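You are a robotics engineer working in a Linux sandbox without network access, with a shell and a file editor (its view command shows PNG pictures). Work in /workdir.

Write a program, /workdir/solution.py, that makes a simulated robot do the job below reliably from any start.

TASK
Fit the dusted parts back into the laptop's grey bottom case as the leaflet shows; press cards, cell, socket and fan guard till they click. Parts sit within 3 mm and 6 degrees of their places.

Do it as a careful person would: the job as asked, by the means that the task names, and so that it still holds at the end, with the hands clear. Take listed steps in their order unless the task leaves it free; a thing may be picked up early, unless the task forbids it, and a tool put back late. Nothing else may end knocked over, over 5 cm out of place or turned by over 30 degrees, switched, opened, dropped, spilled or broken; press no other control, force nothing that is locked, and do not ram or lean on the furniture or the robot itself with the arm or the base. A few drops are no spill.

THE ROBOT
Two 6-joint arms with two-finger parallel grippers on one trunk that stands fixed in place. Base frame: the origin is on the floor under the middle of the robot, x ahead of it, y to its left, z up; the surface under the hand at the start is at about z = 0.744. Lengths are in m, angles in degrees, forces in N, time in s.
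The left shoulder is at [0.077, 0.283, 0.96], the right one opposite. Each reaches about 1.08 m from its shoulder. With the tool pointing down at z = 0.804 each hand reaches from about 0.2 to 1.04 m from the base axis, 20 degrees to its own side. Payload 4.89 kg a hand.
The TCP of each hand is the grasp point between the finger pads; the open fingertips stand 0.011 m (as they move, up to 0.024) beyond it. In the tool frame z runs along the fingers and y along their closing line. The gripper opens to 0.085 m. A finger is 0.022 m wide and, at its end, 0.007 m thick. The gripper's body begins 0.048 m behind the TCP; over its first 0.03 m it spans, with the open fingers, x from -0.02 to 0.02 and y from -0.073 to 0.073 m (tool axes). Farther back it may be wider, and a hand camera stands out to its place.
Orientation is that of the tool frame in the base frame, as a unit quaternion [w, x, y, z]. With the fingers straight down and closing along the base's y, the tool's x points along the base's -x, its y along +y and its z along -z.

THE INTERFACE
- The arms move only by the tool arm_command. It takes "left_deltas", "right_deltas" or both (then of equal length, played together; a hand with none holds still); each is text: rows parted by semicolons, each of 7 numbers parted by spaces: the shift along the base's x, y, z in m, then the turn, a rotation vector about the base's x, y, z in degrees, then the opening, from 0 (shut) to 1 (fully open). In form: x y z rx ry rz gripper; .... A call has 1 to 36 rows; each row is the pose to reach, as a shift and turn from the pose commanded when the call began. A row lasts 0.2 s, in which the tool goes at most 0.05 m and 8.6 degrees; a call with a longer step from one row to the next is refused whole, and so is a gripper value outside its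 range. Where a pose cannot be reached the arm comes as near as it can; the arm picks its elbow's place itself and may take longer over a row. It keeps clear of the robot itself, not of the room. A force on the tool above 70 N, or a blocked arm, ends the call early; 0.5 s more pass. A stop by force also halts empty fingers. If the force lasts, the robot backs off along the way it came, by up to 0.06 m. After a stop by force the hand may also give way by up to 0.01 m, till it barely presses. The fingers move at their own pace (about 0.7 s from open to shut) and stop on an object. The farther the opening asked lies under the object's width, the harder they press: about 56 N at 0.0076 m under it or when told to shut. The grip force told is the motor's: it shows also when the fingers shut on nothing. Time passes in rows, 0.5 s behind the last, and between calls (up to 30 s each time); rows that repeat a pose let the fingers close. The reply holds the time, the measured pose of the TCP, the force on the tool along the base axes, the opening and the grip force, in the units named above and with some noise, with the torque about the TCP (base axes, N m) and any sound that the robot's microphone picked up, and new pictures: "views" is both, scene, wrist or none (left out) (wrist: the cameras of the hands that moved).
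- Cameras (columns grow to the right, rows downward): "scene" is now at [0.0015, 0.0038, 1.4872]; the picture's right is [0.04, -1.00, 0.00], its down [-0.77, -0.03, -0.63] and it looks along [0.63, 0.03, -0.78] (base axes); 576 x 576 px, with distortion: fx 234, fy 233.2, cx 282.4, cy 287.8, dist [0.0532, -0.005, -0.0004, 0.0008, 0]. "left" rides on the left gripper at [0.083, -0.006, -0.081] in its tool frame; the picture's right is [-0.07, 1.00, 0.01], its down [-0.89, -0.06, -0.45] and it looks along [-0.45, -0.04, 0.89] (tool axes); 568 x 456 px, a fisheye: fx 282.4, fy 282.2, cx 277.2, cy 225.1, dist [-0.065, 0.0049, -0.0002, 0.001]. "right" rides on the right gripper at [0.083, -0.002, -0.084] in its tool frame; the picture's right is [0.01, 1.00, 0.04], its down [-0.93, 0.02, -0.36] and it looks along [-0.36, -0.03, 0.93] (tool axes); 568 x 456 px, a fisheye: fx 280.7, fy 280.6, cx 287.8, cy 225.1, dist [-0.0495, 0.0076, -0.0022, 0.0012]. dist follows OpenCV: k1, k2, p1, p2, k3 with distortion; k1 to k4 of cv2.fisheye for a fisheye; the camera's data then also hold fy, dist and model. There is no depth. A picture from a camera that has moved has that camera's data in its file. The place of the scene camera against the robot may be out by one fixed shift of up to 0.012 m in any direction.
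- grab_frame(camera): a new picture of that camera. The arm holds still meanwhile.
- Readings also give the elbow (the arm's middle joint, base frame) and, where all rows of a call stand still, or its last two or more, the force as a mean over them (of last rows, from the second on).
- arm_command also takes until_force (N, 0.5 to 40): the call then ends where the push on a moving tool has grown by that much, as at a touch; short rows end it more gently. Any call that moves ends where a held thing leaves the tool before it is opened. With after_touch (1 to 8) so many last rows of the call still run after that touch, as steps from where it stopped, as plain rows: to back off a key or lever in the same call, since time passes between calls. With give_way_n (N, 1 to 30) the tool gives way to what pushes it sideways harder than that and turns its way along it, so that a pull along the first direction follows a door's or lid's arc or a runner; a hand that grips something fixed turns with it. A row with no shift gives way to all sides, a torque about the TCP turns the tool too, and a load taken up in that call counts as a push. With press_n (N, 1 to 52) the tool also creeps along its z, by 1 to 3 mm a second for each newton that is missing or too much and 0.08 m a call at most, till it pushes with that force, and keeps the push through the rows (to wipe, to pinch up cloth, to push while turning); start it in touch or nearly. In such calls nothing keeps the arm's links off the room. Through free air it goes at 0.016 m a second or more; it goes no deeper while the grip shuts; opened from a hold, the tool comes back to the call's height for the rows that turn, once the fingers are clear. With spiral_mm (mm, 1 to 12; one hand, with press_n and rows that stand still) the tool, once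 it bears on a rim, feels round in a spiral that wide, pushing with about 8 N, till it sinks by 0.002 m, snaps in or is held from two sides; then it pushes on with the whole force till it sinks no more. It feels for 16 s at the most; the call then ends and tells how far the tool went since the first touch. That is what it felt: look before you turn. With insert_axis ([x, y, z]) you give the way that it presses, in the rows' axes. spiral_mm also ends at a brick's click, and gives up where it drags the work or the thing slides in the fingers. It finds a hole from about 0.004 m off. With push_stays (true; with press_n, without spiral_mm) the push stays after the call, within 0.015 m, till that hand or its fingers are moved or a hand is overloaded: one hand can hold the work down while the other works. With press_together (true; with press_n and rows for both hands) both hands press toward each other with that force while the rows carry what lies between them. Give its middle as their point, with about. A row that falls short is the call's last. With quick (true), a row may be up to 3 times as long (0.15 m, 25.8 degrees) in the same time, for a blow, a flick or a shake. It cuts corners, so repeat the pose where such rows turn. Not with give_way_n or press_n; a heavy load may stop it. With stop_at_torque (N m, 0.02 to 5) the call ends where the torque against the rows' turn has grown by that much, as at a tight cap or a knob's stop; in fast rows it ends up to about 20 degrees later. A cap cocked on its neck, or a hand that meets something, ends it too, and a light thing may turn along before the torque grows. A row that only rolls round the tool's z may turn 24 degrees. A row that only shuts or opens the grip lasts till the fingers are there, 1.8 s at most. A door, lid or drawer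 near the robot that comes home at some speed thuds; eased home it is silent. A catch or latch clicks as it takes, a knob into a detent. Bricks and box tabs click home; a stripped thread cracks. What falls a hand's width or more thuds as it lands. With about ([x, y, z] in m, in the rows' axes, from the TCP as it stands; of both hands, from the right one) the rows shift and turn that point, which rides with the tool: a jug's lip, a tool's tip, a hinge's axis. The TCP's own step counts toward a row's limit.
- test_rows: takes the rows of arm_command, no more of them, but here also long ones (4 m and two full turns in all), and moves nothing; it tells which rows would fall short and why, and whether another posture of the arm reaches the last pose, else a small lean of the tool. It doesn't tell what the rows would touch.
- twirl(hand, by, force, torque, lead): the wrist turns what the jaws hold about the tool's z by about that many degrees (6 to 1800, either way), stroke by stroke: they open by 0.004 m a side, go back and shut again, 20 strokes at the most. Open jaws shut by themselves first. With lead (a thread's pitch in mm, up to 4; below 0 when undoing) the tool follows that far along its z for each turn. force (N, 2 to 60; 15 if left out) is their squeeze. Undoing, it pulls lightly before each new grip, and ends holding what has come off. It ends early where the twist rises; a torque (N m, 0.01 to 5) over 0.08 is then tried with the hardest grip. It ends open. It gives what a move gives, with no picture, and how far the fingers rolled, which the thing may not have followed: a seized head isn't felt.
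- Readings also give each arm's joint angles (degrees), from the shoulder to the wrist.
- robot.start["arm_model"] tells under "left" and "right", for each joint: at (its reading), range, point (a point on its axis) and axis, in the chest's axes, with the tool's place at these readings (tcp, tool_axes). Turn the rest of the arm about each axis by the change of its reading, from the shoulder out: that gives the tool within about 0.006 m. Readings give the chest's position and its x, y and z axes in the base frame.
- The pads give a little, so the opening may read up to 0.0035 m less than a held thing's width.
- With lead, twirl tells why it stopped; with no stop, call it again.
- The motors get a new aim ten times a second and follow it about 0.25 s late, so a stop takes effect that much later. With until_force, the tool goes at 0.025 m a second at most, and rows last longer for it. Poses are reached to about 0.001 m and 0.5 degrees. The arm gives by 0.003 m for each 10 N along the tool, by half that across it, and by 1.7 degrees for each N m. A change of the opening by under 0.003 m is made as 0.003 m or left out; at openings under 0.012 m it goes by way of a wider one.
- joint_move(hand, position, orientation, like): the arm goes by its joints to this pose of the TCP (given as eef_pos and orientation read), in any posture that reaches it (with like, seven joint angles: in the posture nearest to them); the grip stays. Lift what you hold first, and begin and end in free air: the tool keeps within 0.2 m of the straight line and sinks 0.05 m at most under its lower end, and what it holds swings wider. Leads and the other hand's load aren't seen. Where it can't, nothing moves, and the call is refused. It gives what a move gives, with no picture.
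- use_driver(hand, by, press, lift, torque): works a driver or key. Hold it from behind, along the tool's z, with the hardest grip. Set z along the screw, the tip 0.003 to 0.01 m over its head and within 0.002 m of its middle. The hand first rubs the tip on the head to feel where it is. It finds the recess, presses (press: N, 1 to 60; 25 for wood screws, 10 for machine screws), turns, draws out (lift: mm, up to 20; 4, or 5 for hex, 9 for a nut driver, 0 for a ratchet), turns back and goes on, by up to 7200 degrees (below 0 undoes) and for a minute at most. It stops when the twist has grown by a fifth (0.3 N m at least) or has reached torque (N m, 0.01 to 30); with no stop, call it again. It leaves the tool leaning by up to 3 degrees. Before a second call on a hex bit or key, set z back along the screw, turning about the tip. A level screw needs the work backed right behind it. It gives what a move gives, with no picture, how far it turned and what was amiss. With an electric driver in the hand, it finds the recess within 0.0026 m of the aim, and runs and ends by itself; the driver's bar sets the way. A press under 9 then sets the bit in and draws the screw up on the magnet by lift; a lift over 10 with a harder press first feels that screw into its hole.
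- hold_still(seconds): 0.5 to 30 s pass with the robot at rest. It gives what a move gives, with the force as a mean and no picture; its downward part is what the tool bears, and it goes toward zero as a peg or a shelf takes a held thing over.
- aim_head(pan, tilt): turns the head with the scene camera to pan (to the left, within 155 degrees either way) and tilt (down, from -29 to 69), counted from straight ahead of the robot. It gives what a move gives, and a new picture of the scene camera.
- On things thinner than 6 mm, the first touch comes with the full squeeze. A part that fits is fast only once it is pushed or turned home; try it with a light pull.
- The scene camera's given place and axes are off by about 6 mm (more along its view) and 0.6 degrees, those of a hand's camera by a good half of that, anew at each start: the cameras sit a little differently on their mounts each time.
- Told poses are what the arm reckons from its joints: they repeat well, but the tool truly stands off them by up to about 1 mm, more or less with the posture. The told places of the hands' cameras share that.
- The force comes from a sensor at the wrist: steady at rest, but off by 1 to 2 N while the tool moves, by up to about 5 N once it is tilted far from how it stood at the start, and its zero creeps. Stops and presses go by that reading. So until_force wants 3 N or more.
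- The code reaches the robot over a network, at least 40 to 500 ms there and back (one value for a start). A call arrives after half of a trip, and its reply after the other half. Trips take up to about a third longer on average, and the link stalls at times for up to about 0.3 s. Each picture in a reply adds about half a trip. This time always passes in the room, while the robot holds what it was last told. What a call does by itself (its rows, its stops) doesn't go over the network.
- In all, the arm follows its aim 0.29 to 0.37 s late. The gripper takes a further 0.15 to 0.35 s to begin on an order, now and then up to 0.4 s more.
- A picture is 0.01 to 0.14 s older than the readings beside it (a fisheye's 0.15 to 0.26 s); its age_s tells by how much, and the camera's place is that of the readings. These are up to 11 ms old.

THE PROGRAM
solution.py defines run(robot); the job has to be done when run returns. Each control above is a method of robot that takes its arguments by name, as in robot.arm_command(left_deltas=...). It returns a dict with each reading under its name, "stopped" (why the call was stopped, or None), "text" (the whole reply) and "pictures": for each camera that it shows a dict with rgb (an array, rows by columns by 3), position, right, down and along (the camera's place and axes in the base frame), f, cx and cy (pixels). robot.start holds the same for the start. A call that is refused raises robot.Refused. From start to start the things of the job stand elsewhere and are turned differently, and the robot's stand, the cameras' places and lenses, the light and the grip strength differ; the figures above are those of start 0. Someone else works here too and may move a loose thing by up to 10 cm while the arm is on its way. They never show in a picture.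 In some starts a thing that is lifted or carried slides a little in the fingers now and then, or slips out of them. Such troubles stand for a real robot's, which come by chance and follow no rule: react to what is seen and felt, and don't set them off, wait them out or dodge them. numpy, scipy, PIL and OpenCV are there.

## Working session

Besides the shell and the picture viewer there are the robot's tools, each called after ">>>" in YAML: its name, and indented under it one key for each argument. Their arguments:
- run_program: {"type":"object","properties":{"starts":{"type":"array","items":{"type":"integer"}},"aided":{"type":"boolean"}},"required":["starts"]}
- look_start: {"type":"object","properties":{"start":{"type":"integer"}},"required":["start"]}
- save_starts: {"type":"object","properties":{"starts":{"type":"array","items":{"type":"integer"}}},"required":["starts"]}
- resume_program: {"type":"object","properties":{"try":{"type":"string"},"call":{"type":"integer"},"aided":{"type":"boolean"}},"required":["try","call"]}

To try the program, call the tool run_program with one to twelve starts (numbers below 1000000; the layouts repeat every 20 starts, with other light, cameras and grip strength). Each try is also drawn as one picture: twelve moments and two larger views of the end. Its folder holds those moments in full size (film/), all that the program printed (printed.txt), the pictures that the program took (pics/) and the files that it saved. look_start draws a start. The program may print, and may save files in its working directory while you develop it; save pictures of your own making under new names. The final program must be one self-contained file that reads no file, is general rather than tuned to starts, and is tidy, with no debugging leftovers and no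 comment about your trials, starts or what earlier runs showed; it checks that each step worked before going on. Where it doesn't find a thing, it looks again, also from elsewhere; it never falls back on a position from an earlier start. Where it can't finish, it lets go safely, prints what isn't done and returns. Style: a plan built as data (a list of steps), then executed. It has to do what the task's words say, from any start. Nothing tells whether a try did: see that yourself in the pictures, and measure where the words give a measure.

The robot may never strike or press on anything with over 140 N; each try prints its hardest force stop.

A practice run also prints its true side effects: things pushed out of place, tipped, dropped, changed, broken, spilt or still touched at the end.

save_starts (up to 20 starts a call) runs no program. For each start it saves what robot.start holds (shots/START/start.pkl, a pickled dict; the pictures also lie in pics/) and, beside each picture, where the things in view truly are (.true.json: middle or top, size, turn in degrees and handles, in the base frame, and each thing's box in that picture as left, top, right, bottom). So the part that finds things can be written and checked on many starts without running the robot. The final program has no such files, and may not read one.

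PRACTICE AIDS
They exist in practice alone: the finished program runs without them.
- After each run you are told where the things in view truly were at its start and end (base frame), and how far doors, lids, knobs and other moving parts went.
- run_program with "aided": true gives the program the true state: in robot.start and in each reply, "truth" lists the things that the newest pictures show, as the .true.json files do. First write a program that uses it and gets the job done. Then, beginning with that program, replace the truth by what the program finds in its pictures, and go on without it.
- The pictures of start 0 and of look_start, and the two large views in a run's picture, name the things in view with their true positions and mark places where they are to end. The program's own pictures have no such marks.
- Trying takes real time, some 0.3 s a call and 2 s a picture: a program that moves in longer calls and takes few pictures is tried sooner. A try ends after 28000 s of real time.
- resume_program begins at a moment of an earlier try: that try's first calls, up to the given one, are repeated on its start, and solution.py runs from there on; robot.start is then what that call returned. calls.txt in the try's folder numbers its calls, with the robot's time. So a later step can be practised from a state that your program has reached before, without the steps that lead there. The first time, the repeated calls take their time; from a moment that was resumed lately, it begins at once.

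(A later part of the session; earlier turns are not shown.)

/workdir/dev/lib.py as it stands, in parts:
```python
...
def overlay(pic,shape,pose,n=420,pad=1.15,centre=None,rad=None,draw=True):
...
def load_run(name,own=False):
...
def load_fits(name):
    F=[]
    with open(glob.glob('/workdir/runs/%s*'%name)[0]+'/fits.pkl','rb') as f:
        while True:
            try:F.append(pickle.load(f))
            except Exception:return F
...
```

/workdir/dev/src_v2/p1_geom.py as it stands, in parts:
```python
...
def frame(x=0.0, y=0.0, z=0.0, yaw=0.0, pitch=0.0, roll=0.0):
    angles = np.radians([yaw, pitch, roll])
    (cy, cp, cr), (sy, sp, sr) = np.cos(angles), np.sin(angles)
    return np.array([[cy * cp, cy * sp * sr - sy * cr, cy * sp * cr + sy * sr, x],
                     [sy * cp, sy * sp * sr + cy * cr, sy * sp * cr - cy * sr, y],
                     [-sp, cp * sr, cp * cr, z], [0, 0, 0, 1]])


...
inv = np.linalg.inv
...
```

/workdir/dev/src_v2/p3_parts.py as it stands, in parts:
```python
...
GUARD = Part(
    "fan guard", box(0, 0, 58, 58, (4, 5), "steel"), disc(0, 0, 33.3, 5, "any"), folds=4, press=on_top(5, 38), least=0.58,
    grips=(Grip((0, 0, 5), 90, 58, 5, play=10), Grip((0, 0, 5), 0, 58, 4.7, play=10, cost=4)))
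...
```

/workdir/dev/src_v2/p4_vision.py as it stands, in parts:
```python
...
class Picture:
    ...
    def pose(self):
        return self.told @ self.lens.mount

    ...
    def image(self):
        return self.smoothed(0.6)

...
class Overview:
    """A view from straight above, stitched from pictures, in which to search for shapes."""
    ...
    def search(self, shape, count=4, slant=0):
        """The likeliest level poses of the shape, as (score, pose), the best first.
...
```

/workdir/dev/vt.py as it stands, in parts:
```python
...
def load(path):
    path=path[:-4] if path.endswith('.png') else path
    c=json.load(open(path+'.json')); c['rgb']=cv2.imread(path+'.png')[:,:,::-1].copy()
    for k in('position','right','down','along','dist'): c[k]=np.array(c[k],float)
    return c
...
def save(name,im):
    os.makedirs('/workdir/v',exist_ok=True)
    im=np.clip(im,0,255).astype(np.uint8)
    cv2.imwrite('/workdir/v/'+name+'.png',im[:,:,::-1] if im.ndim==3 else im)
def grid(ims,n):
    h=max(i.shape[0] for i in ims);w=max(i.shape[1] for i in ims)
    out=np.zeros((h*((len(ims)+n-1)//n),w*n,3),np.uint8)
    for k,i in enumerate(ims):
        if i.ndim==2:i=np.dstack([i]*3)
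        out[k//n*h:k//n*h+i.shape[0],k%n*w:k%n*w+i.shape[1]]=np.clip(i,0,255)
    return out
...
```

>>> run_program:
  starts: [166,2105,2090,2075,2045,2069,2091,1166,2008,2042,2113,2039]

```text
start 166: the program ran to its end; ended at 1318 s after 717 calls; force stops 0; side effects: none; picture: runs/061_start166/film.png
truly, at the start (base frame, m): dusted mainboard middle [0.689, 0.214, 0.761], turned -83.0 degrees; laptop processor middle [0.671, 0.092, 0.751], turned 90.0 degrees; copper heat pipe middle [0.772, 0.215, 0.745], turned -85.0 degrees; laptop fan middle [0.771, 0.355, 0.746], turned -15.0 degrees; laptop battery middle [0.978, -0.301, 0.748], turned 92.0 degrees; laptop disk middle [0.872, -0.288, 0.755], turned -35.0 degrees; laptop speaker middle [0.764, -0.324, 0.747], turned -22.0 degrees; laptop speaker middle [0.794, -0.392, 0.747], turned -97.0 degrees; port board middle [0.868, -0.387, 0.754], turned 39.0 degrees; laptop memory card middle [0.684, 0.019, 0.751], turned 109.0 degrees; laptop memory card middle [0.689, -0.083, 0.751], turned -77.0 degrees; wireless card middle [0.705, -0.164, 0.751], turned -86.0 degrees; flash card middle [0.708, -0.219, 0.751], turned -86.0 degrees; charging socket middle [0.742, -0.359, 0.747], turned -97.0 degrees; blue work tray middle [0.817, -0.026, 0.744], turned -83.0 degrees; laptop bottom case middle [0.858, -0.021, 0.748], turned -83.0 degrees
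truly, at the end (base frame, m): dusted mainboard middle [0.91, -0.028, 0.756], turned -83.0 degrees; laptop processor middle [0.926, 0.03, 0.754], turned -83.0 degrees; copper heat pipe middle [0.92, 0.078, 0.754], turned -83.0 degrees; laptop fan middle [0.895, 0.108, 0.751], turned -83.0 degrees; laptop battery middle [0.803, 0.026, 0.753], turned -83.0 degrees; laptop disk middle [0.822, -0.132, 0.756], turned -83.0 degrees; laptop speaker middle [0.774, -0.145, 0.752], turned -83.0 degrees; laptop speaker middle [0.749, 0.078, 0.752], turned -83.0 degrees; port board middle [0.912, -0.153, 0.753], turned -83.0 degrees; steel fan guard middle [0.895, 0.108, 0.755], turned -173.0 degrees; laptop memory card middle [0.945, -0.045, 0.754], turned -83.0 degrees; laptop memory card middle [0.889, -0.052, 0.754], turned -83.0 degrees; wireless card middle [0.87, 0.04, 0.754], turned -83.0 degrees; flash card middle [0.896, -0.109, 0.754], turned -83.0 degrees; clock cell middle [0.957, -0.101, 0.753], turned -80.0 degrees; blue plug middle [0.724, -0.566, 0.74], turned 22.0 degrees
The memory card: stopped in row 21 (left hand): the held thing left the tool; the commanded pose is now the measured one.
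The wireless card: stopped in row 5 (left hand): the held thing left the tool; the commanded pose is now the measured one.

start 2105: the program ran to its end; ended at 1137 s after 587 calls; force stops 0; side effects: none; picture: runs/061_start2105/film.png
truly, at the start (base frame, m): dusted mainboard middle [0.955, 0.2, 0.768], turned 136.0 degrees; laptop processor middle [0.699, 0.074, 0.759], turned 93.0 degrees; copper heat pipe middle [0.791, 0.23, 0.756], turned 77.0 degrees; laptop fan middle [0.696, 0.293, 0.754], turned 154.0 degrees; laptop battery middle [0.967, -0.342, 0.755], turned 110.0 degrees; laptop disk middle [0.851, -0.31, 0.762], turned 97.0 degrees; laptop speaker middle [0.731, -0.443, 0.754], turned 45.0 degrees; laptop speaker middle [0.8, -0.393, 0.754], turned 122.0 degrees; port board middle [0.883, -0.45, 0.76], turned 138.0 degrees; steel fan guard middle [0.702, 0.208, 0.758], turned 94.0 degrees; laptop memory card middle [0.701, -0.007, 0.758], turned 83.0 degrees; laptop memory card middle [0.707, -0.11, 0.758], turned 84.0 degrees; wireless card middle [0.718, -0.187, 0.758], turned 85.0 degrees; flash card middle [0.723, -0.247, 0.758], turned -57.0 degrees; clock cell middle [0.692, 0.131, 0.758], turned -99.0 degrees; charging socket middle [0.706, -0.346, 0.755], turned 167.0 degrees
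truly, at the end (base frame, m): dusted mainboard middle [0.926, -0.063, 0.763], turned -86.0 degrees; laptop processor middle [0.944, -0.007, 0.761], turned -86.0 degrees; copper heat pipe middle [0.942, 0.041, 0.761], turned -86.0 degrees; laptop fan middle [0.918, 0.072, 0.759], turned -86.0 degrees; laptop battery middle [0.823, -0.005, 0.76], turned -86.0 degrees; laptop disk middle [0.833, -0.164, 0.763], turned -86.0 degrees; laptop speaker middle [0.771, 0.049, 0.759], turned 94.0 degrees; laptop speaker middle [0.785, -0.174, 0.759], turned -86.0 degrees; port board middle [0.922, -0.189, 0.76], turned -86.0 degrees; steel fan guard middle [0.918, 0.072, 0.762], turned 94.0 degrees; laptop memory card middle [0.959, -0.083, 0.761], turned -86.0 degrees; laptop memory card middle [0.903, -0.087, 0.761], turned -86.0 degrees; wireless card middle [0.889, 0.006, 0.761], turned -86.0 degrees; flash card middle [0.908, -0.144, 0.761], turned -86.0 degrees; clock cell middle [0.968, -0.139, 0.76], turned -21.0 degrees; blue plug middle [0.713, -0.557, 0.747], turned 4.0 degrees

start 2090: the program ran to its end; ended at 999 s after 570 calls; force stops 0; side effects: none; picture: runs/061_start2090/film.png
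truly, at the start (base frame, m): dusted mainboard middle [0.775, 0.26, 0.762], turned -145.0 degrees; laptop processor middle [0.61, 0.052, 0.751], turned -109.0 degrees; copper heat pipe middle [0.71, 0.232, 0.748], turned -97.0 degrees; laptop fan middle [0.622, 0.286, 0.746], turned -20.0 degrees; laptop battery middle [0.871, -0.36, 0.747], turned 93.0 degrees; laptop disk middle [0.752, -0.34, 0.754], turned 66.0 degrees; laptop speaker middle [0.671, -0.311, 0.746], turned -70.0 degrees; laptop speaker middle [0.634, -0.458, 0.746], turned -44.0 degrees; port board middle [0.774, -0.439, 0.754], turned -107.0 degrees; steel fan guard middle [0.622, 0.195, 0.75], turned -89.0 degrees; laptop memory card middle [0.611, -0.021, 0.75], turned 86.0 degrees; laptop memory card middle [0.613, -0.124, 0.75], turned -86.0 degrees; wireless card middle [0.613, -0.205, 0.75], turned -84.0 degrees; flash card middle [0.619, -0.26, 0.75], turned 93.0 degrees; clock cell middle [0.608, 0.119, 0.75], turned -63.0 degrees; charging socket middle [0.62, -0.371, 0.747], turned -173.0 degrees
truly, at the end (base frame, m): dusted mainboard middle [0.834, -0.091, 0.755], turned -89.0 degrees; laptop processor middle [0.856, -0.035, 0.753], turned -89.0 degrees; copper heat pipe middle [0.855, 0.012, 0.754], turned -89.0 degrees; laptop fan middle [0.833, 0.046, 0.751], turned -89.0 degrees; laptop battery middle [0.734, -0.026, 0.752], turned -89.0 degrees; laptop disk middle [0.736, -0.185, 0.755], turned -89.0 degrees; laptop speaker middle [0.687, -0.193, 0.751], turned -89.0 degrees; laptop speaker middle [0.684, 0.031, 0.751], turned -89.0 degrees; port board middle [0.822, -0.216, 0.753], turned -89.0 degrees; steel fan guard middle [0.833, 0.046, 0.755], turned -89.0 degrees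; laptop memory card middle [0.867, -0.112, 0.753], turned -89.0 degrees; laptop memory card middle [0.811, -0.113, 0.753], turned -89.0 degrees; wireless card middle [0.801, -0.019, 0.753], turned -89.0 degrees; flash card middle [0.812, -0.17, 0.753], turned -89.0 degrees; clock cell middle [0.873, -0.169, 0.753], turned -58.0 degrees; charging socket middle [0.879, -0.218, 0.752], turned -89.0 degrees
The socket: the fingers missed it.

start 2075: the program ran to its end; ended at 1102 s after 539 calls; force stops 0; side effects: none; picture: runs/061_start2075/film.png
truly, at the start (base frame, m): dusted mainboard middle [0.853, 0.365, 0.766], turned 175.0 degrees; laptop processor middle [0.623, 0.178, 0.756], turned -89.0 degrees; copper heat pipe middle [0.709, 0.366, 0.753], turned -84.0 degrees; laptop fan middle [0.628, 0.419, 0.751], turned 52.0 degrees; laptop battery middle [0.897, -0.24, 0.753], turned 102.0 degrees; laptop disk middle [0.796, -0.207, 0.76], turned 109.0 degrees; laptop speaker middle [0.663, -0.195, 0.752], turned 12.0 degrees; laptop speaker middle [0.733, -0.244, 0.752], turned -50.0 degrees; port board middle [0.818, -0.323, 0.759], turned 73.0 degrees; steel fan guard middle [0.625, 0.319, 0.756], turned 103.0 degrees; laptop memory card middle [0.629, 0.096, 0.756], turned -89.0 degrees; laptop memory card middle [0.639, 0.0, 0.756], turned -89.0 degrees; wireless card middle [0.655, -0.072, 0.756], turned -99.0 degrees; flash card middle [0.657, -0.136, 0.756], turned -61.0 degrees; clock cell middle [0.618, 0.243, 0.756], turned 84.0 degrees; charging socket middle [0.678, -0.277, 0.752], turned 28.0 degrees
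truly, at the end (base frame, m): dusted mainboard middle [0.86, 0.056, 0.761], turned -84.0 degrees; laptop processor middle [0.877, 0.112, 0.759], turned -84.0 degrees; copper heat pipe middle [0.872, 0.16, 0.759], turned -84.0 degrees; laptop fan middle [0.847, 0.191, 0.756], turned -84.0 degrees; laptop battery middle [0.755, 0.11, 0.758], turned -84.0 degrees; laptop disk middle [0.771, -0.048, 0.761], turned -84.0 degrees; laptop speaker middle [0.723, -0.06, 0.757], turned 96.0 degrees; laptop speaker middle [0.702, 0.163, 0.757], turned -84.0 degrees; port board middle [0.86, -0.07, 0.758], turned -84.0 degrees; steel fan guard middle [0.847, 0.191, 0.76], turned 96.0 degrees; laptop memory card middle [0.894, 0.037, 0.759], turned -84.0 degrees; laptop memory card middle [0.838, 0.031, 0.759], turned -84.0 degrees; wireless card middle [0.82, 0.124, 0.759], turned -83.0 degrees; flash card middle [0.844, -0.025, 0.759], turned -85.0 degrees; clock cell middle [0.905, -0.019, 0.758], turned -172.0 degrees; blue plug middle [0.67, -0.474, 0.745], turned -11.0 degrees

start 2045: the program ran to its end; ended at 1017 s after 565 calls; force stops 0; side effects: none; picture: runs/061_start2045/film.png
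truly, at the start (base frame, m): dusted mainboard middle [0.955, 0.2, 0.768], turned 136.0 degrees; laptop processor middle [0.699, 0.074, 0.759], turned 93.0 degrees; copper heat pipe middle [0.791, 0.23, 0.756], turned 77.0 degrees; laptop fan middle [0.696, 0.293, 0.754], turned 154.0 degrees; laptop battery middle [0.967, -0.342, 0.755], turned 110.0 degrees; laptop disk middle [0.851, -0.31, 0.762], turned 97.0 degrees; laptop speaker middle [0.731, -0.443, 0.754], turned 45.0 degrees; laptop speaker middle [0.8, -0.392, 0.754], turned 122.0 degrees; port board middle [0.883, -0.449, 0.76], turned 138.0 degrees; steel fan guard middle [0.702, 0.208, 0.758], turned 94.0 degrees; laptop memory card middle [0.701, -0.007, 0.758], turned 83.0 degrees; laptop memory card middle [0.707, -0.11, 0.758], turned 84.0 degrees; wireless card middle [0.718, -0.187, 0.758], turned 85.0 degrees; flash card middle [0.723, -0.247, 0.758], turned -57.0 degrees; clock cell middle [0.692, 0.131, 0.758], turned -99.0 degrees; charging socket middle [0.706, -0.345, 0.755], turned 167.0 degrees
truly, at the end (base frame, m): dusted mainboard middle [0.927, -0.064, 0.763], turned -86.0 degrees; laptop processor middle [0.945, -0.008, 0.761], turned -86.0 degrees; copper heat pipe middle [0.943, 0.04, 0.761], turned -86.0 degrees; laptop fan middle [0.919, 0.072, 0.759], turned -86.0 degrees; laptop battery middle [0.824, -0.006, 0.76], turned -86.0 degrees; laptop disk middle [0.833, -0.164, 0.763], turned -86.0 degrees; laptop speaker middle [0.785, -0.174, 0.759], turned 94.0 degrees; laptop speaker middle [0.771, 0.049, 0.759], turned 94.0 degrees; port board middle [0.921, -0.19, 0.76], turned -86.0 degrees; steel fan guard middle [0.919, 0.072, 0.762], turned 94.0 degrees; laptop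 memory card middle [0.96, -0.083, 0.761], turned -85.0 degrees; laptop memory card middle [0.905, -0.087, 0.761], turned -86.0 degrees; wireless card middle [0.89, 0.006, 0.761], turned -86.0 degrees; flash card middle [0.909, -0.144, 0.761], turned -85.0 degrees; clock cell middle [0.97, -0.14, 0.76], turned -21.0 degrees; blue plug middle [0.713, -0.557, 0.747], turned 4.0 degrees

start 2069: the program ran to its end; ended at 943 s after 524 calls; force stops 0; side effects: none; picture: runs/061_start2069/film.png
truly, at the start (base frame, m): dusted mainboard middle [0.868, 0.349, 0.765], turned -76.0 degrees; laptop processor middle [0.598, 0.178, 0.758], turned -112.0 degrees; copper heat pipe middle [0.698, 0.348, 0.754], turned -89.0 degrees; laptop fan middle [0.615, 0.418, 0.753], turned 120.0 degrees; laptop battery middle [0.856, -0.28, 0.754], turned 89.0 degrees; laptop disk middle [0.757, -0.204, 0.761], turned -179.0 degrees; laptop speaker middle [0.607, -0.258, 0.753], turned 106.0 degrees; laptop speaker middle [0.681, -0.334, 0.753], turned 119.0 degrees; port board middle [0.753, -0.333, 0.76], turned -89.0 degrees; steel fan guard middle [0.612, 0.308, 0.757], turned -97.0 degrees; laptop memory card middle [0.599, 0.091, 0.757], turned -95.0 degrees; laptop memory card middle [0.597, -0.002, 0.757], turned 74.0 degrees; wireless card middle [0.601, -0.083, 0.757], turned 65.0 degrees; flash card middle [0.606, -0.148, 0.757], turned -112.0 degrees; clock cell middle [0.594, 0.232, 0.757], turned -69.0 degrees; charging socket middle [0.638, -0.32, 0.754], turned 99.0 degrees
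truly, at the end (base frame, m): dusted mainboard middle [0.819, 0.025, 0.762], turned -89.0 degrees; laptop processor middle [0.84, 0.081, 0.76], turned -89.0 degrees; copper heat pipe middle [0.841, 0.129, 0.76], turned -89.0 degrees; laptop fan middle [0.818, 0.162, 0.758], turned -89.0 degrees; laptop battery middle [0.719, 0.09, 0.759], turned -89.0 degrees; laptop disk middle [0.72, -0.069, 0.762], turned -89.0 degrees; laptop speaker middle [0.671, 0.147, 0.758], turned 91.0 degrees; laptop speaker middle [0.671, -0.076, 0.758], turned 91.0 degrees; port board middle [0.807, -0.1, 0.759], turned -89.0 degrees; steel fan guard middle [0.818, 0.162, 0.761], turned -89.0 degrees; laptop memory card middle [0.851, 0.004, 0.76], turned -89.0 degrees; laptop memory card middle [0.795, 0.003, 0.76], turned -89.0 degrees; wireless card middle [0.785, 0.097, 0.76], turned -89.0 degrees; flash card middle [0.797, -0.054, 0.76], turned -89.0 degrees; clock cell middle [0.858, -0.053, 0.759], turned -152.0 degrees; charging socket middle [0.864, -0.103, 0.759], turned -90.0 degrees
The heat pipe: it doesn't sit right.

start 2091: the program ran to its end; ended at 930 s after 549 calls; force stops 0; side effects: none; picture: runs/061_start2091/film.png
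truly, at the start (base frame, m): dusted mainboard middle [0.698, 0.265, 0.775], turned 143.0 degrees; laptop processor middle [0.519, 0.071, 0.764], turned -99.0 degrees; copper heat pipe middle [0.618, 0.243, 0.761], turned -88.0 degrees; laptop fan middle [0.505, 0.301, 0.759], turned -175.0 degrees; laptop battery middle [0.781, -0.375, 0.76], turned 96.0 degrees; laptop disk middle [0.682, -0.311, 0.768], turned 111.0 degrees; laptop speaker middle [0.533, -0.403, 0.76], turned -46.0 degrees; laptop speaker middle [0.599, -0.283, 0.76], turned 100.0 degrees; port board middle [0.688, -0.438, 0.767], turned -88.0 degrees; steel fan guard middle [0.531, 0.203, 0.764], turned -89.0 degrees; laptop memory card middle [0.52, -0.017, 0.764], turned -95.0 degrees; laptop memory card middle [0.522, -0.108, 0.764], turned 80.0 degrees; wireless card middle [0.529, -0.189, 0.764], turned 62.0 degrees; flash card middle [0.534, -0.25, 0.764], turned -82.0 degrees; clock cell middle [0.516, 0.128, 0.764], turned -104.0 degrees; charging socket middle [0.597, -0.356, 0.76], turned -134.0 degrees
truly, at the end (base frame, m): dusted mainboard middle [0.747, -0.078, 0.769], turned -88.0 degrees; laptop processor middle [0.767, -0.022, 0.767], turned -88.0 degrees; copper heat pipe middle [0.766, 0.026, 0.767], turned -88.0 degrees; laptop fan middle [0.743, 0.058, 0.764], turned -88.0 degrees; laptop battery middle [0.645, -0.014, 0.765], turned -88.0 degrees; laptop disk middle [0.649, -0.174, 0.769], turned -88.0 degrees; laptop speaker middle [0.595, 0.042, 0.765], turned -89.0 degrees; laptop speaker middle [0.601, -0.182, 0.765], turned 92.0 degrees; port board middle [0.736, -0.203, 0.766], turned -88.0 degrees; steel fan guard middle [0.743, 0.058, 0.768], turned -88.0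 degrees; laptop memory card middle [0.779, -0.099, 0.766], turned -88.0 degrees; laptop memory card middle [0.723, -0.101, 0.766], turned -88.0 degrees; wireless card middle [0.712, -0.007, 0.766], turned -88.0 degrees; flash card middle [0.725, -0.158, 0.766], turned -88.0 degrees; clock cell middle [0.786, -0.156, 0.766], turned -110.0 degrees; charging socket middle [0.793, -0.205, 0.765], turned -88.0 degrees

start 1166: the program ran to its end; ended at 1065 s after 599 calls; force stops 0; side effects: none; picture: runs/061_start1166/film.png
truly, at the start (base frame, m): dusted mainboard middle [0.689, 0.214, 0.761], turned -83.0 degrees; laptop processor middle [0.671, 0.092, 0.751], turned 90.0 degrees; copper heat pipe middle [0.772, 0.215, 0.745], turned -85.0 degrees; laptop fan middle [0.771, 0.355, 0.746], turned -15.0 degrees; laptop battery middle [0.978, -0.301, 0.748], turned 92.0 degrees; laptop disk middle [0.872, -0.288, 0.755], turned -35.0 degrees; laptop speaker middle [0.764, -0.324, 0.747], turned -22.0 degrees; laptop speaker middle [0.794, -0.392, 0.747], turned -97.0 degrees; port board middle [0.868, -0.387, 0.754], turned 39.0 degrees; laptop memory card middle [0.684, 0.019, 0.751], turned 109.0 degrees; laptop memory card middle [0.689, -0.083, 0.751], turned -77.0 degrees; wireless card middle [0.705, -0.164, 0.751], turned -86.0 degrees; flash card middle [0.708, -0.219, 0.751], turned -86.0 degrees; charging socket middle [0.742, -0.359, 0.747], turned -97.0 degrees; blue work tray middle [0.817, -0.026, 0.744], turned -83.0 degrees; laptop bottom case middle [0.858, -0.021, 0.748], turned -83.0 degrees
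truly, at the end (base frame, m): dusted mainboard middle [0.91, -0.027, 0.756], turned -83.0 degrees; laptop processor middle [0.925, 0.03, 0.754], turned -83.0 degrees; copper heat pipe middle [0.92, 0.077, 0.754], turned -83.0 degrees; laptop fan middle [0.896, 0.108, 0.751], turned -83.0 degrees; laptop battery middle [0.804, 0.026, 0.753], turned -83.0 degrees; laptop disk middle [0.822, -0.131, 0.756], turned -83.0 degrees; laptop speaker middle [0.774, -0.145, 0.752], turned -83.0 degrees; laptop speaker middle [0.749, 0.078, 0.752], turned -83.0 degrees; port board middle [0.911, -0.153, 0.753], turned -83.0 degrees; steel fan guard middle [0.896, 0.108, 0.755], turned -173.0 degrees; laptop memory card middle [0.944, -0.045, 0.754], turned -83.0 degrees; laptop memory card middle [0.889, -0.052, 0.754], turned -83.0 degrees; wireless card middle [0.869, 0.04, 0.754], turned -83.0 degrees; flash card middle [0.896, -0.108, 0.754], turned -83.0 degrees; clock cell middle [0.956, -0.101, 0.753], turned 52.0 degrees; charging socket middle [0.968, -0.15, 0.753], turned -84.0 degrees
The cell: it doesn't sit right.

start 2008: the program ran to its end; ended at 1177 s after 656 calls; force stops 0; side effects: none; picture: runs/061_start2008/film.png
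truly, at the start (base frame, m): dusted mainboard middle [0.793, 0.161, 0.758], turned -14.0 degrees; laptop processor middle [0.627, 0.051, 0.748], turned 70.0 degrees; copper heat pipe middle [0.751, 0.215, 0.744], turned 85.0 degrees; laptop fan middle [0.68, 0.268, 0.743], turned -111.0 degrees; laptop battery middle [0.841, -0.39, 0.744], turned 84.0 degrees; laptop disk middle [0.731, -0.336, 0.751], turned -48.0 degrees; laptop speaker middle [0.627, -0.404, 0.743], turned 164.0 degrees; laptop speaker middle [0.594, -0.452, 0.743], turned 12.0 degrees; port board middle [0.722, -0.462, 0.75], turned 115.0 degrees; steel fan guard middle [0.66, 0.182, 0.747], turned 82.0 degrees; laptop memory card middle [0.622, -0.023, 0.747], turned -109.0 degrees; laptop memory card middle [0.611, -0.124, 0.747], turned 87.0 degrees; wireless card middle [0.607, -0.21, 0.747], turned -87.0 degrees; flash card middle [0.605, -0.271, 0.747], turned -84.0 degrees; clock cell middle [0.635, 0.111, 0.747], turned 79.0 degrees; charging socket middle [0.559, -0.144, 0.738], turned 90.0 degrees
truly, at the end (base frame, m): dusted mainboard middle [0.837, -0.119, 0.752], turned -96.0 degrees; laptop processor middle [0.864, -0.067, 0.75], turned -96.0 degrees; copper heat pipe middle [0.869, -0.019, 0.75], turned -95.0 degrees; laptop fan middle [0.852, 0.016, 0.748], turned -95.0 degrees; laptop battery middle [0.744, -0.044, 0.749], turned -95.0 degrees; laptop disk middle [0.729, -0.202, 0.752], turned -95.0 degrees; laptop speaker middle [0.68, -0.205, 0.748], turned 85.0 degrees; laptop speaker middle [0.703, 0.019, 0.748], turned 85.0 degrees; port board middle [0.812, -0.243, 0.749], turned -95.0 degrees; steel fan guard middle [0.852, 0.016, 0.751], turned -6.0 degrees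; laptop memory card middle [0.867, -0.144, 0.75], turned -96.0 degrees; laptop memory card middle [0.811, -0.139, 0.75], turned -95.0 degrees; wireless card middle [0.812, -0.044, 0.75], turned -95.0 degrees; flash card middle [0.805, -0.195, 0.75], turned -96.0 degrees; clock cell middle [0.866, -0.201, 0.749], turned 83.0 degrees; charging socket middle [0.868, -0.252, 0.749], turned -96.0 degrees
The fan guard: something is in the fingers' way.
The fan guard: something is in the fingers' way.

start 2042: the program ran to its end; ended at 1601 s after 805 calls; force stops 0; side effects: none; picture: runs/061_start2042/film.png
truly, at the start (base frame, m): dusted mainboard middle [0.777, 0.366, 0.76], turned -152.0 degrees; laptop processor middle [0.674, 0.169, 0.749], turned 109.0 degrees; copper heat pipe middle [0.77, 0.345, 0.746], turned -80.0 degrees; laptop fan middle [0.688, 0.41, 0.744], turned -140.0 degrees; laptop battery middle [0.935, -0.288, 0.745], turned 93.0 degrees; laptop disk middle [0.777, -0.211, 0.751], turned 112.0 degrees; laptop speaker middle [0.754, -0.354, 0.745], turned 126.0 degrees; laptop speaker middle [0.67, -0.26, 0.745], turned -35.0 degrees; port board middle [0.828, -0.349, 0.752], turned -8.0 degrees; steel fan guard middle [0.694, 0.308, 0.749], turned 82.0 degrees; laptop memory card middle [0.674, 0.096, 0.749], turned -75.0 degrees; laptop memory card middle [0.67, -0.007, 0.749], turned -125.0 degrees; wireless card middle [0.679, -0.088, 0.749], turned 78.0 degrees; flash card middle [0.674, -0.155, 0.749], turned -79.0 degrees; clock cell middle [0.673, 0.231, 0.749], turned 79.0 degrees; charging socket middle [0.701, -0.355, 0.745], turned -154.0 degrees
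truly, at the end (base frame, m): dusted mainboard middle [0.897, 0.02, 0.754], turned -90.0 degrees; laptop processor middle [0.92, 0.074, 0.752], turned -91.0 degrees; copper heat pipe middle [0.92, 0.122, 0.752], turned -90.0 degrees; laptop fan middle [0.899, 0.156, 0.749], turned -90.0 degrees; laptop battery middle [0.797, 0.086, 0.75], turned -90.0 degrees; laptop disk middle [0.796, -0.073, 0.754], turned -90.0 degrees; laptop speaker middle [0.747, -0.079, 0.75], turned 90.0 degrees; laptop speaker middle [0.751, 0.144, 0.75], turned -90.0 degrees; port board middle [0.882, -0.106, 0.751], turned -90.0 degrees; steel fan guard middle [0.899, 0.156, 0.753], turned 0.0 degrees; laptop memory card middle [0.929, -0.003, 0.751], turned -91.0 degrees; laptop memory card middle [0.873, -0.002, 0.751], turned -91.0 degrees; wireless card middle [0.866, 0.092, 0.751], turned -90.0 degrees; flash card middle [0.872, -0.059, 0.751], turned -91.0 degrees; clock cell middle [0.933, -0.06, 0.751], turned -179.0 degrees; blue plug middle [0.652, -0.567, 0.738], turned 35.0 degrees
The fan guard: the fingers missed it.
The fan guard: the fingers missed it.
The fan guard: the fingers missed it.
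The fan guard: something is in the fingers' way.
The fan guard: the fingers missed it.
The fan guard: the fingers missed it.
The fan guard: the fingers missed it.
The fan guard: the fingers missed it.
The fan guard: the fingers missed it.

start 2113: the program ran to its end; ended at 1180 s after 624 calls; force stops 0; side effects: none; picture: runs/061_start2113/film.png
truly, at the start (base frame, m): dusted mainboard middle [0.571, 0.182, 0.765], turned 21.0 degrees; laptop processor middle [0.526, 0.003, 0.754], turned -115.0 degrees; copper heat pipe middle [0.631, 0.166, 0.751], turned -22.0 degrees; laptop fan middle [0.54, 0.254, 0.749], turned -5.0 degrees; laptop battery middle [0.786, -0.434, 0.75], turned 91.0 degrees; laptop disk middle [0.685, -0.368, 0.758], turned -144.0 degrees; laptop speaker middle [0.615, -0.446, 0.75], turned -168.0 degrees; laptop speaker middle [0.561, -0.389, 0.75], turned -33.0 degrees; port board middle [0.663, -0.5, 0.757], turned -11.0 degrees; steel fan guard middle [0.546, 0.141, 0.754], turned -90.0 degrees; laptop memory card middle [0.526, -0.077, 0.754], turned 70.0 degrees; laptop memory card middle [0.526, -0.175, 0.754], turned 100.0 degrees; wireless card middle [0.535, -0.253, 0.754], turned 67.0 degrees; flash card middle [0.532, -0.316, 0.754], turned 78.0 degrees; clock cell middle [0.53, 0.065, 0.754], turned -82.0 degrees; charging socket middle [0.516, -0.437, 0.75], turned 89.0 degrees
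truly, at the end (base frame, m): dusted mainboard middle [0.752, -0.144, 0.759], turned -89.0 degrees; laptop processor middle [0.773, -0.089, 0.757], turned -89.0 degrees; copper heat pipe middle [0.773, -0.041, 0.757], turned -89.0 degrees; laptop fan middle [0.752, -0.009, 0.754], turned -89.0 degrees; laptop battery middle [0.652, -0.079, 0.755], turned -90.0 degrees; laptop disk middle [0.653, -0.238, 0.759], turned -89.0 degrees; laptop speaker middle [0.604, -0.246, 0.755], turned -90.0 degrees; laptop speaker middle [0.604, -0.022, 0.755], turned 91.0 degrees; port board middle [0.74, -0.269, 0.756], turned -89.0 degrees; steel fan guard middle [0.752, -0.009, 0.758], turned -89.0 degrees; laptop memory card middle [0.728, -0.167, 0.756], turned -89.0 degrees; laptop memory card middle [0.784, -0.166, 0.756], turned -89.0 degrees; wireless card middle [0.719, -0.073, 0.756], turned -89.0 degrees; flash card middle [0.729, -0.224, 0.756], turned -89.0 degrees; clock cell middle [0.79, -0.223, 0.756], turned -76.0 degrees; charging socket middle [0.797, -0.272, 0.755], turned -90.0 degrees
The fan: stopped in row 15 (left hand): the held thing left the tool; the commanded pose is now the measured one.
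The memory card: stopped in row 5 (left hand): the held thing left the tool; the commanded pose is now the measured one.

start 2039: the program ran to its end; ended at 1051 s after 550 calls; force stops 0; side effects: none; picture: runs/061_start2039/film.png
truly, at the start (base frame, m): dusted mainboard middle [0.954, 0.226, 0.768], turned -98.0 degrees; laptop processor middle [0.646, 0.071, 0.763], turned -113.0 degrees; copper heat pipe middle [0.779, 0.208, 0.759], turned 73.0 degrees; laptop fan middle [0.704, 0.303, 0.758], turned -174.0 degrees; laptop battery middle [0.846, -0.396, 0.759], turned 91.0 degrees; laptop disk middle [0.749, -0.322, 0.766], turned 104.0 degrees; laptop speaker middle [0.67, -0.317, 0.758], turned -135.0 degrees; laptop speaker middle [0.636, -0.428, 0.758], turned -20.0 degrees; port board middle [0.726, -0.439, 0.765], turned 176.0 degrees; steel fan guard middle [0.683, 0.205, 0.762], turned 92.0 degrees; laptop memory card middle [0.634, -0.009, 0.762], turned -96.0 degrees; laptop memory card middle [0.63, -0.103, 0.762], turned -123.0 degrees; wireless card middle [0.614, -0.186, 0.762], turned -90.0 degrees; flash card middle [0.614, -0.242, 0.762], turned -120.0 degrees; clock cell middle [0.656, 0.131, 0.762], turned -93.0 degrees; charging socket middle [0.579, -0.425, 0.759], turned 69.0 degrees
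truly, at the end (base frame, m): dusted mainboard middle [0.851, -0.103, 0.767], turned -97.0 degrees; laptop processor middle [0.88, -0.051, 0.765], turned -97.0 degrees; copper heat pipe middle [0.886, -0.005, 0.765], turned -97.0 degrees; laptop fan middle [0.87, 0.031, 0.763], turned -97.0 degrees; laptop battery middle [0.761, -0.026, 0.764], turned -97.0 degrees; laptop disk middle [0.741, -0.184, 0.767], turned -97.0 degrees; laptop speaker middle [0.691, -0.186, 0.763], turned -97.0 degrees; laptop speaker middle [0.72, 0.036, 0.763], turned -97.0 degrees; port board middle [0.822, -0.226, 0.764], turned -97.0 degrees; steel fan guard middle [0.87, 0.031, 0.766], turned 83.0 degrees; laptop memory card middle [0.88, -0.129, 0.765], turned -97.0 degrees; laptop memory card middle [0.825, -0.122, 0.765], turned -97.0 degrees; wireless card middle [0.828, -0.028, 0.765], turned -96.0 degrees; flash card middle [0.818, -0.179, 0.765], turned -97.0 degrees; clock cell middle [0.878, -0.186, 0.764], turned 164.0 degrees; charging socket middle [0.878, -0.237, 0.764], turned -96.0 degrees
The cell: it isn't in its seat.
```

```bash
cd /workdir/dev; python lg.py 054 bad
```

```text
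(no output)
```

```bash
cd /workdir/dev; python lg.py 061 bad; python lg.py 061_start166 | cut -c1-200
```

```text
== 061_start1166 16 fitted 1043 s
cell : see#101 93/30 @[-198 -172 4] r w20 lean -12 stand3.9 pick#103(-0.1 0.0 -1.4) in_h#105(-0.3 -0.1 -0.6 r6,-0,-0) v1.4 chec#107(-1.1 4.5 1.7 r8,4,0) **it doesn't sit right** see#109 94/87 @[90 92 6] tilt 7 r w20 lean -20 stand3.4 camlow v2.4 chec#116(0.2 -0.4 1.7) snap@14/3 t=668
== 061_start166 16 fitted 1295 s
memory  : see#109 64/30 @[ -61 -168 3] l w68 lean -28 stand0.7 ** 21 (left hand): the held t** see#113 67/38 @[ 5 -42 1] l w68 lean -28 slide 8 v2.0 chec#120(-0.1 0.2 1.7) snap@16/3 t=653
wireles : see#158 76/30 @[ 123 -170 4] l w30 lean -24 ** 5 (left hand): the held th** see#163 66/37 @[-56 -16 4] tilt 3 l w30 lean -28 slide 7 v2.3 chec#170(0.2 -0.4 2.1 r2,1,-0)s57 snap@32/5 t=977
== 061_start2008 16 fitted 1156 s
fan gua : see#56 54/49 ..2 more.. see#70 62/62 @[222 -45 1] r w58 b4.3 **blocked** see#74 50/50 ..4 more.. see#85 63/63 @[222 -44 1] tilt 2 r w58 b2.7 **blocked** see#89 56/55 ..6 more.. see#112 64/62 @[-272 -155 3] l w58 v1.4 snap@0/0 t=571
== 061_start2039 16 fitted 1027 s
cell : see#86 85/49 @[-196 -172 3] tilt 6 r w20 stand4.8 v3.9 chec#92(1.4 1.4 -0.9 r0,5,-1)s19 see#92 15 **it isn't in its seat** see#94 84/77 @[81 86 7] tilt 13 r w20 lean -24 stand3.2 b2.2 v2.0 chec#101(-0.3 0.0 1.9) snap@9/0 t=620
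== 061_start2042 16 fitted 1577 s
fan gua : see#56 52/52 see#58 58/58 @[226 -80 2] tilt 5 l w58 pick#60(0.2 -0.6 -2.2)s52 b1.0 **the fingers missed it** b34.5 see#62 53/53 see#65 54/54 see#67 60/59 @[229 -79 2] tilt 5 l w58 pick#69(-0.9 -0.5 -1.1)s53 b1.4 **the fingers missed it** see#71 54/54 see#74 55/51 see#76 61/61 @[229 -79 2] tilt 5 l w58 slide 10 pick#78(0.8 -0.8 -2.4)s49 **the fingers missed it** b33.4 see#80 53/53 see#83 55/53 see#85 59/59 @[232 -77 1] tilt 4 l w58 lean 8 slide 10 pick#87(0.3 -0.3 -1.2)s55 b3.8 **blocked** see#89 51/50 ..3 more.. see#98 58/58 @[232 -77 0] tilt 3 l w58 lean -8 slide -10 pick#100(0.1 -0.1 -1.0)s54 b3.4 **the fingers missed it** b35.7 see#102 52/52 see#105 52/52 see#107 60/60 @[235 -75 2] tilt 5 r w58 lean -36 pick#109(0.1 -0.8 -1.0)s59 b3.1 **the fingers missed it** see#111 53/53 see#114 60/57 @[235 -75 2] tilt 5 l w58 lean -4 slide 5 pick#116(-0.7 -0.3 -2.4)s54 **the fingers missed it** b33.8 see#118 52/52 see#121 55/55 see#123 61/61 @[237 -74 2] tilt 5 r w58 lean -36 b2.4 **the fingers missed it** see#127 52/52 see#130 58/58 @[237 -74 1] tilt 5 r w58 lean -36 pick#132(-0.3 -0.3 -0.9)s54 b2.5 **the fingers missed it** b37.2 see#134 45/45 ..5 more.. see#155 74/25 @[-275 -154 3] l w58 v0.0 snap@2/1 t=917
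== 061_start2045 16 fitted 995 s
mainboa : see#30 68/17 @[-250 97 7] l w26 lean -16 RELAY b47.1 see#35 63/16 @[-23 -57 6] tilt 1 r w26 lean -4 v0.2 chec#42(-0.1 0.7 -0.0) t=232
== 061_start2069 16 fitted 921 s
heat pi : see#64 61/43 @[-311 -67 -5] l w14 stand0.7 v1.4 chec#70(0.2 -0.2 0.5 r-2,2,0)s51 **it doesn't sit right** see#72 52/40 @[-89 74 1] t=400
== 061_start2075 16 fitted 1075 s
== 061_start2090 16 fitted 975 s
socket : see#112 87/87 @[ 289 -169 -5] r w18 **the fingers missed it** see#116 77/62 @[ 348 -133 -5] r w18 v1.8 chec#122(0.6 0.8 1.2 r2,-2,0) snap@26/3 t=758
== 061_start2091 16 fitted 908 s
== 061_start2105 16 fitted 1113 s
mainboa : see#30 70/16 @[-250 96 7] l w26 lean -16 RELAY b44.5 see#35 60/11 @[-22 -57 6] l w26 lean 16 v0.5 chec#42(-0.3 -0.2 0.4) t=250
== 061_start2113 16 fitted 1156 s
fan : see#46 24/24 see#48 26/26 see#58 69/20 @[-389 -156 -5] l w54 ** 15 (left hand): the held t** see#64 66/17 @[-147 -27 6] tilt 9 l w54 v0.3 chec#73(0.1 0.2 0.4) t=409
memory  : see#91 73/68 @[ 40 -176 3] l w68 lean -24 stand0.6 ** 5 (left hand): the held th** see#95 78/42 @[27 -0 5] tilt 16 r w68 lean 24 slide 4 stand0.6 v1.5 chec#102(0.1 0.5 1.2) snap@2/1 t=595
== 061_start166 16 fitted 1295 s
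x : touch0.2 floor 746.39 touch-0.0 floor 746.19
mainboa : see#30 52/52 l w26 lean 4 v0.3 chec#37(0.2 0.6 0.4) t=195
process : see#39 60/36 l w35 lean -24 v0.1 chec#45(0.0 0.4 0.2)s57 t=240
fan : see#47 70/12 l w54 v0.2 chec#55(0.5 0.3 0.1) t=299
fan gua : see#57 52/52 ..9 more.. see#93 88/84 l w58 v1.0 chec#99(-0.1 0.1 1.2) snap@9/1 t=522
heat pi : see#101 48/11 l w14 lean 12 stand2.0 v0.8 chec#107(-1.2 -0.6 1.3)s54 t=563
memory  : see#109 64/30 @[ -61 -168 3] l w68 lean -28 stand0.7 ** 21 (left hand): the held t** see#113 67/38 @[ 5 -42 1] l w68 lean -28 slide 8 v2.0 chec#120(-0.1 0.2 1.7) snap@16/3 t=653
memory  : see#122 72/29 r w30 lean -24 stand2.5 v2.5 chec#128(-0.2 -0.0 1.6) snap@18/3 t=705
cell : see#130 45/45 see#132 51/51 see#142 81/47 r w20 lean -12 stand3.9 in_h#146(-0.1 0.2 -0.7 r9,-0,-0) v4.0 chec#148(0.3 -0.3 1.5 r3,0,0) snap@0/1 t=816
flash c : see#150 73/26 r w42 lean -24 stand2.5 v2.5 chec#156(-0.3 -0.1 3.0 r0,-2,0)s56 snap@19/4 t=868
wireles : see#158 76/30 @[ 123 -170 4] l w30 lean -24 ** 5 (left hand): the held th** see#163 66/37 @[-56 -16 4] tilt 3 l w30 lean -28 slide 7 v2.3 chec#170(0.2 -0.4 2.1 r2,1,-0)s57 snap@32/5 t=977
socket : see#172 85/27 r w18 lean -8 seat#176(-1.1 -0.9 -0.1)s56 v5.0 v5.1 v6.4 v4.4 v2.7 chec#180(0.6 1.0 1.1 r3,-1,-0) snap@42/2 t=1061
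port bo : see#182 66/18 r w36 v0.5 chec#188(0.2 0.6 0.4) t=1104
disk : see#190 80/35 r w4 v0.5 chec#196(0.3 0.4 0.4) t=1147
battery : see#198 69/33 r w54 v0.9 chec#204(-0.2 -0.6 0.6) t=1195
speaker : see#206 72/65 r w56 v5.4 v0.8 chec#214(0.5 0.6 0.5 r4,-0,-0) t=1249
speaker : see#216 70/24 r w56 v4.2 v0.9 chec#224(0.0 1.2 0.1 r4,0,-0) t=1300
x : revi#226(0.5 0.1 1.1) revi#226(0.1 0.4 1.0)
```

```bash
cd /workdir/dev; cat > t53.py <<'E'
from lib import *
ims=[]
for run,ns in (('061_start2042',(58,155)),('061_start2008',(70,112)),('061_start166',(57,93))):
    P=load_run(run);F=load_fits(run);case=pickle.load(open(glob.glob('/workdir/runs/%s*'%run)[0]+'/state_p.pkl','rb'))['case']
    for n in ns:
        f=max([f for f in F if f[0]=='measure' and f[2][0][0]==n],key=lambda f:f[3]);T=P[n].pose@f[2][0][1]
        ims+=[overlay(P[k],GUARD,T,230,1.5,draw=k==n) for k in (n,n+1)]
    Q=P[:4]+[p for p in P if p.side=='left'][:4]
    o=Overview(Q,T@frame(z=3),180,1.5);ims.append(cv2.resize(np.uint8(o.image.clip(0,255)),(230,230)))
    bench=Overview(Q,case@frame(0,-40,6),(1140,570),1.5)
    print(np.round((inv(case)@T)[:2,3]),[('%.2f'%s,np.round((inv(case)@T)[:2,3])) for s,T in bench.search(GUARD,8)])
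save('a',grid(ims,5))
E
python t53.py
```

```text
[-275. -154.] [('0.61', array([261., -67.])), ('0.56', array([225., -82.])), ('0.52', array([243., -28.])), ('0.50', array([357.,  89.])), ('0.49', array([ 81., -46.])), ('0.48', array([-21.,  80.])), ('0.48', array([-273., -154.])), ('0.47', array([381., 107.]))]
[-272. -155.] [('0.63', array([231., -52.])), ('0.61', array([-273., -154.])), ('0.52', array([249., -16.])), ('0.51', array([138., -88.])), ('0.50', array([318.,  74.])), ('0.49', array([345.,  74.])), ('0.46', array([ 27., -85.])), ('0.46', array([-9., 80.]))]
[-227. -244.] [('0.58', array([276.,  -1.])), ('0.55', array([261., -37.])), ('0.51', array([330.,  77.])), ('0.49', array([354.,  77.])), ('0.47', array([ 78., -40.])), ('0.45', array([ 75., -85.])), ('0.44', array([-450.,  -55.])), ('0.44', array([ 21., -85.]))]
```

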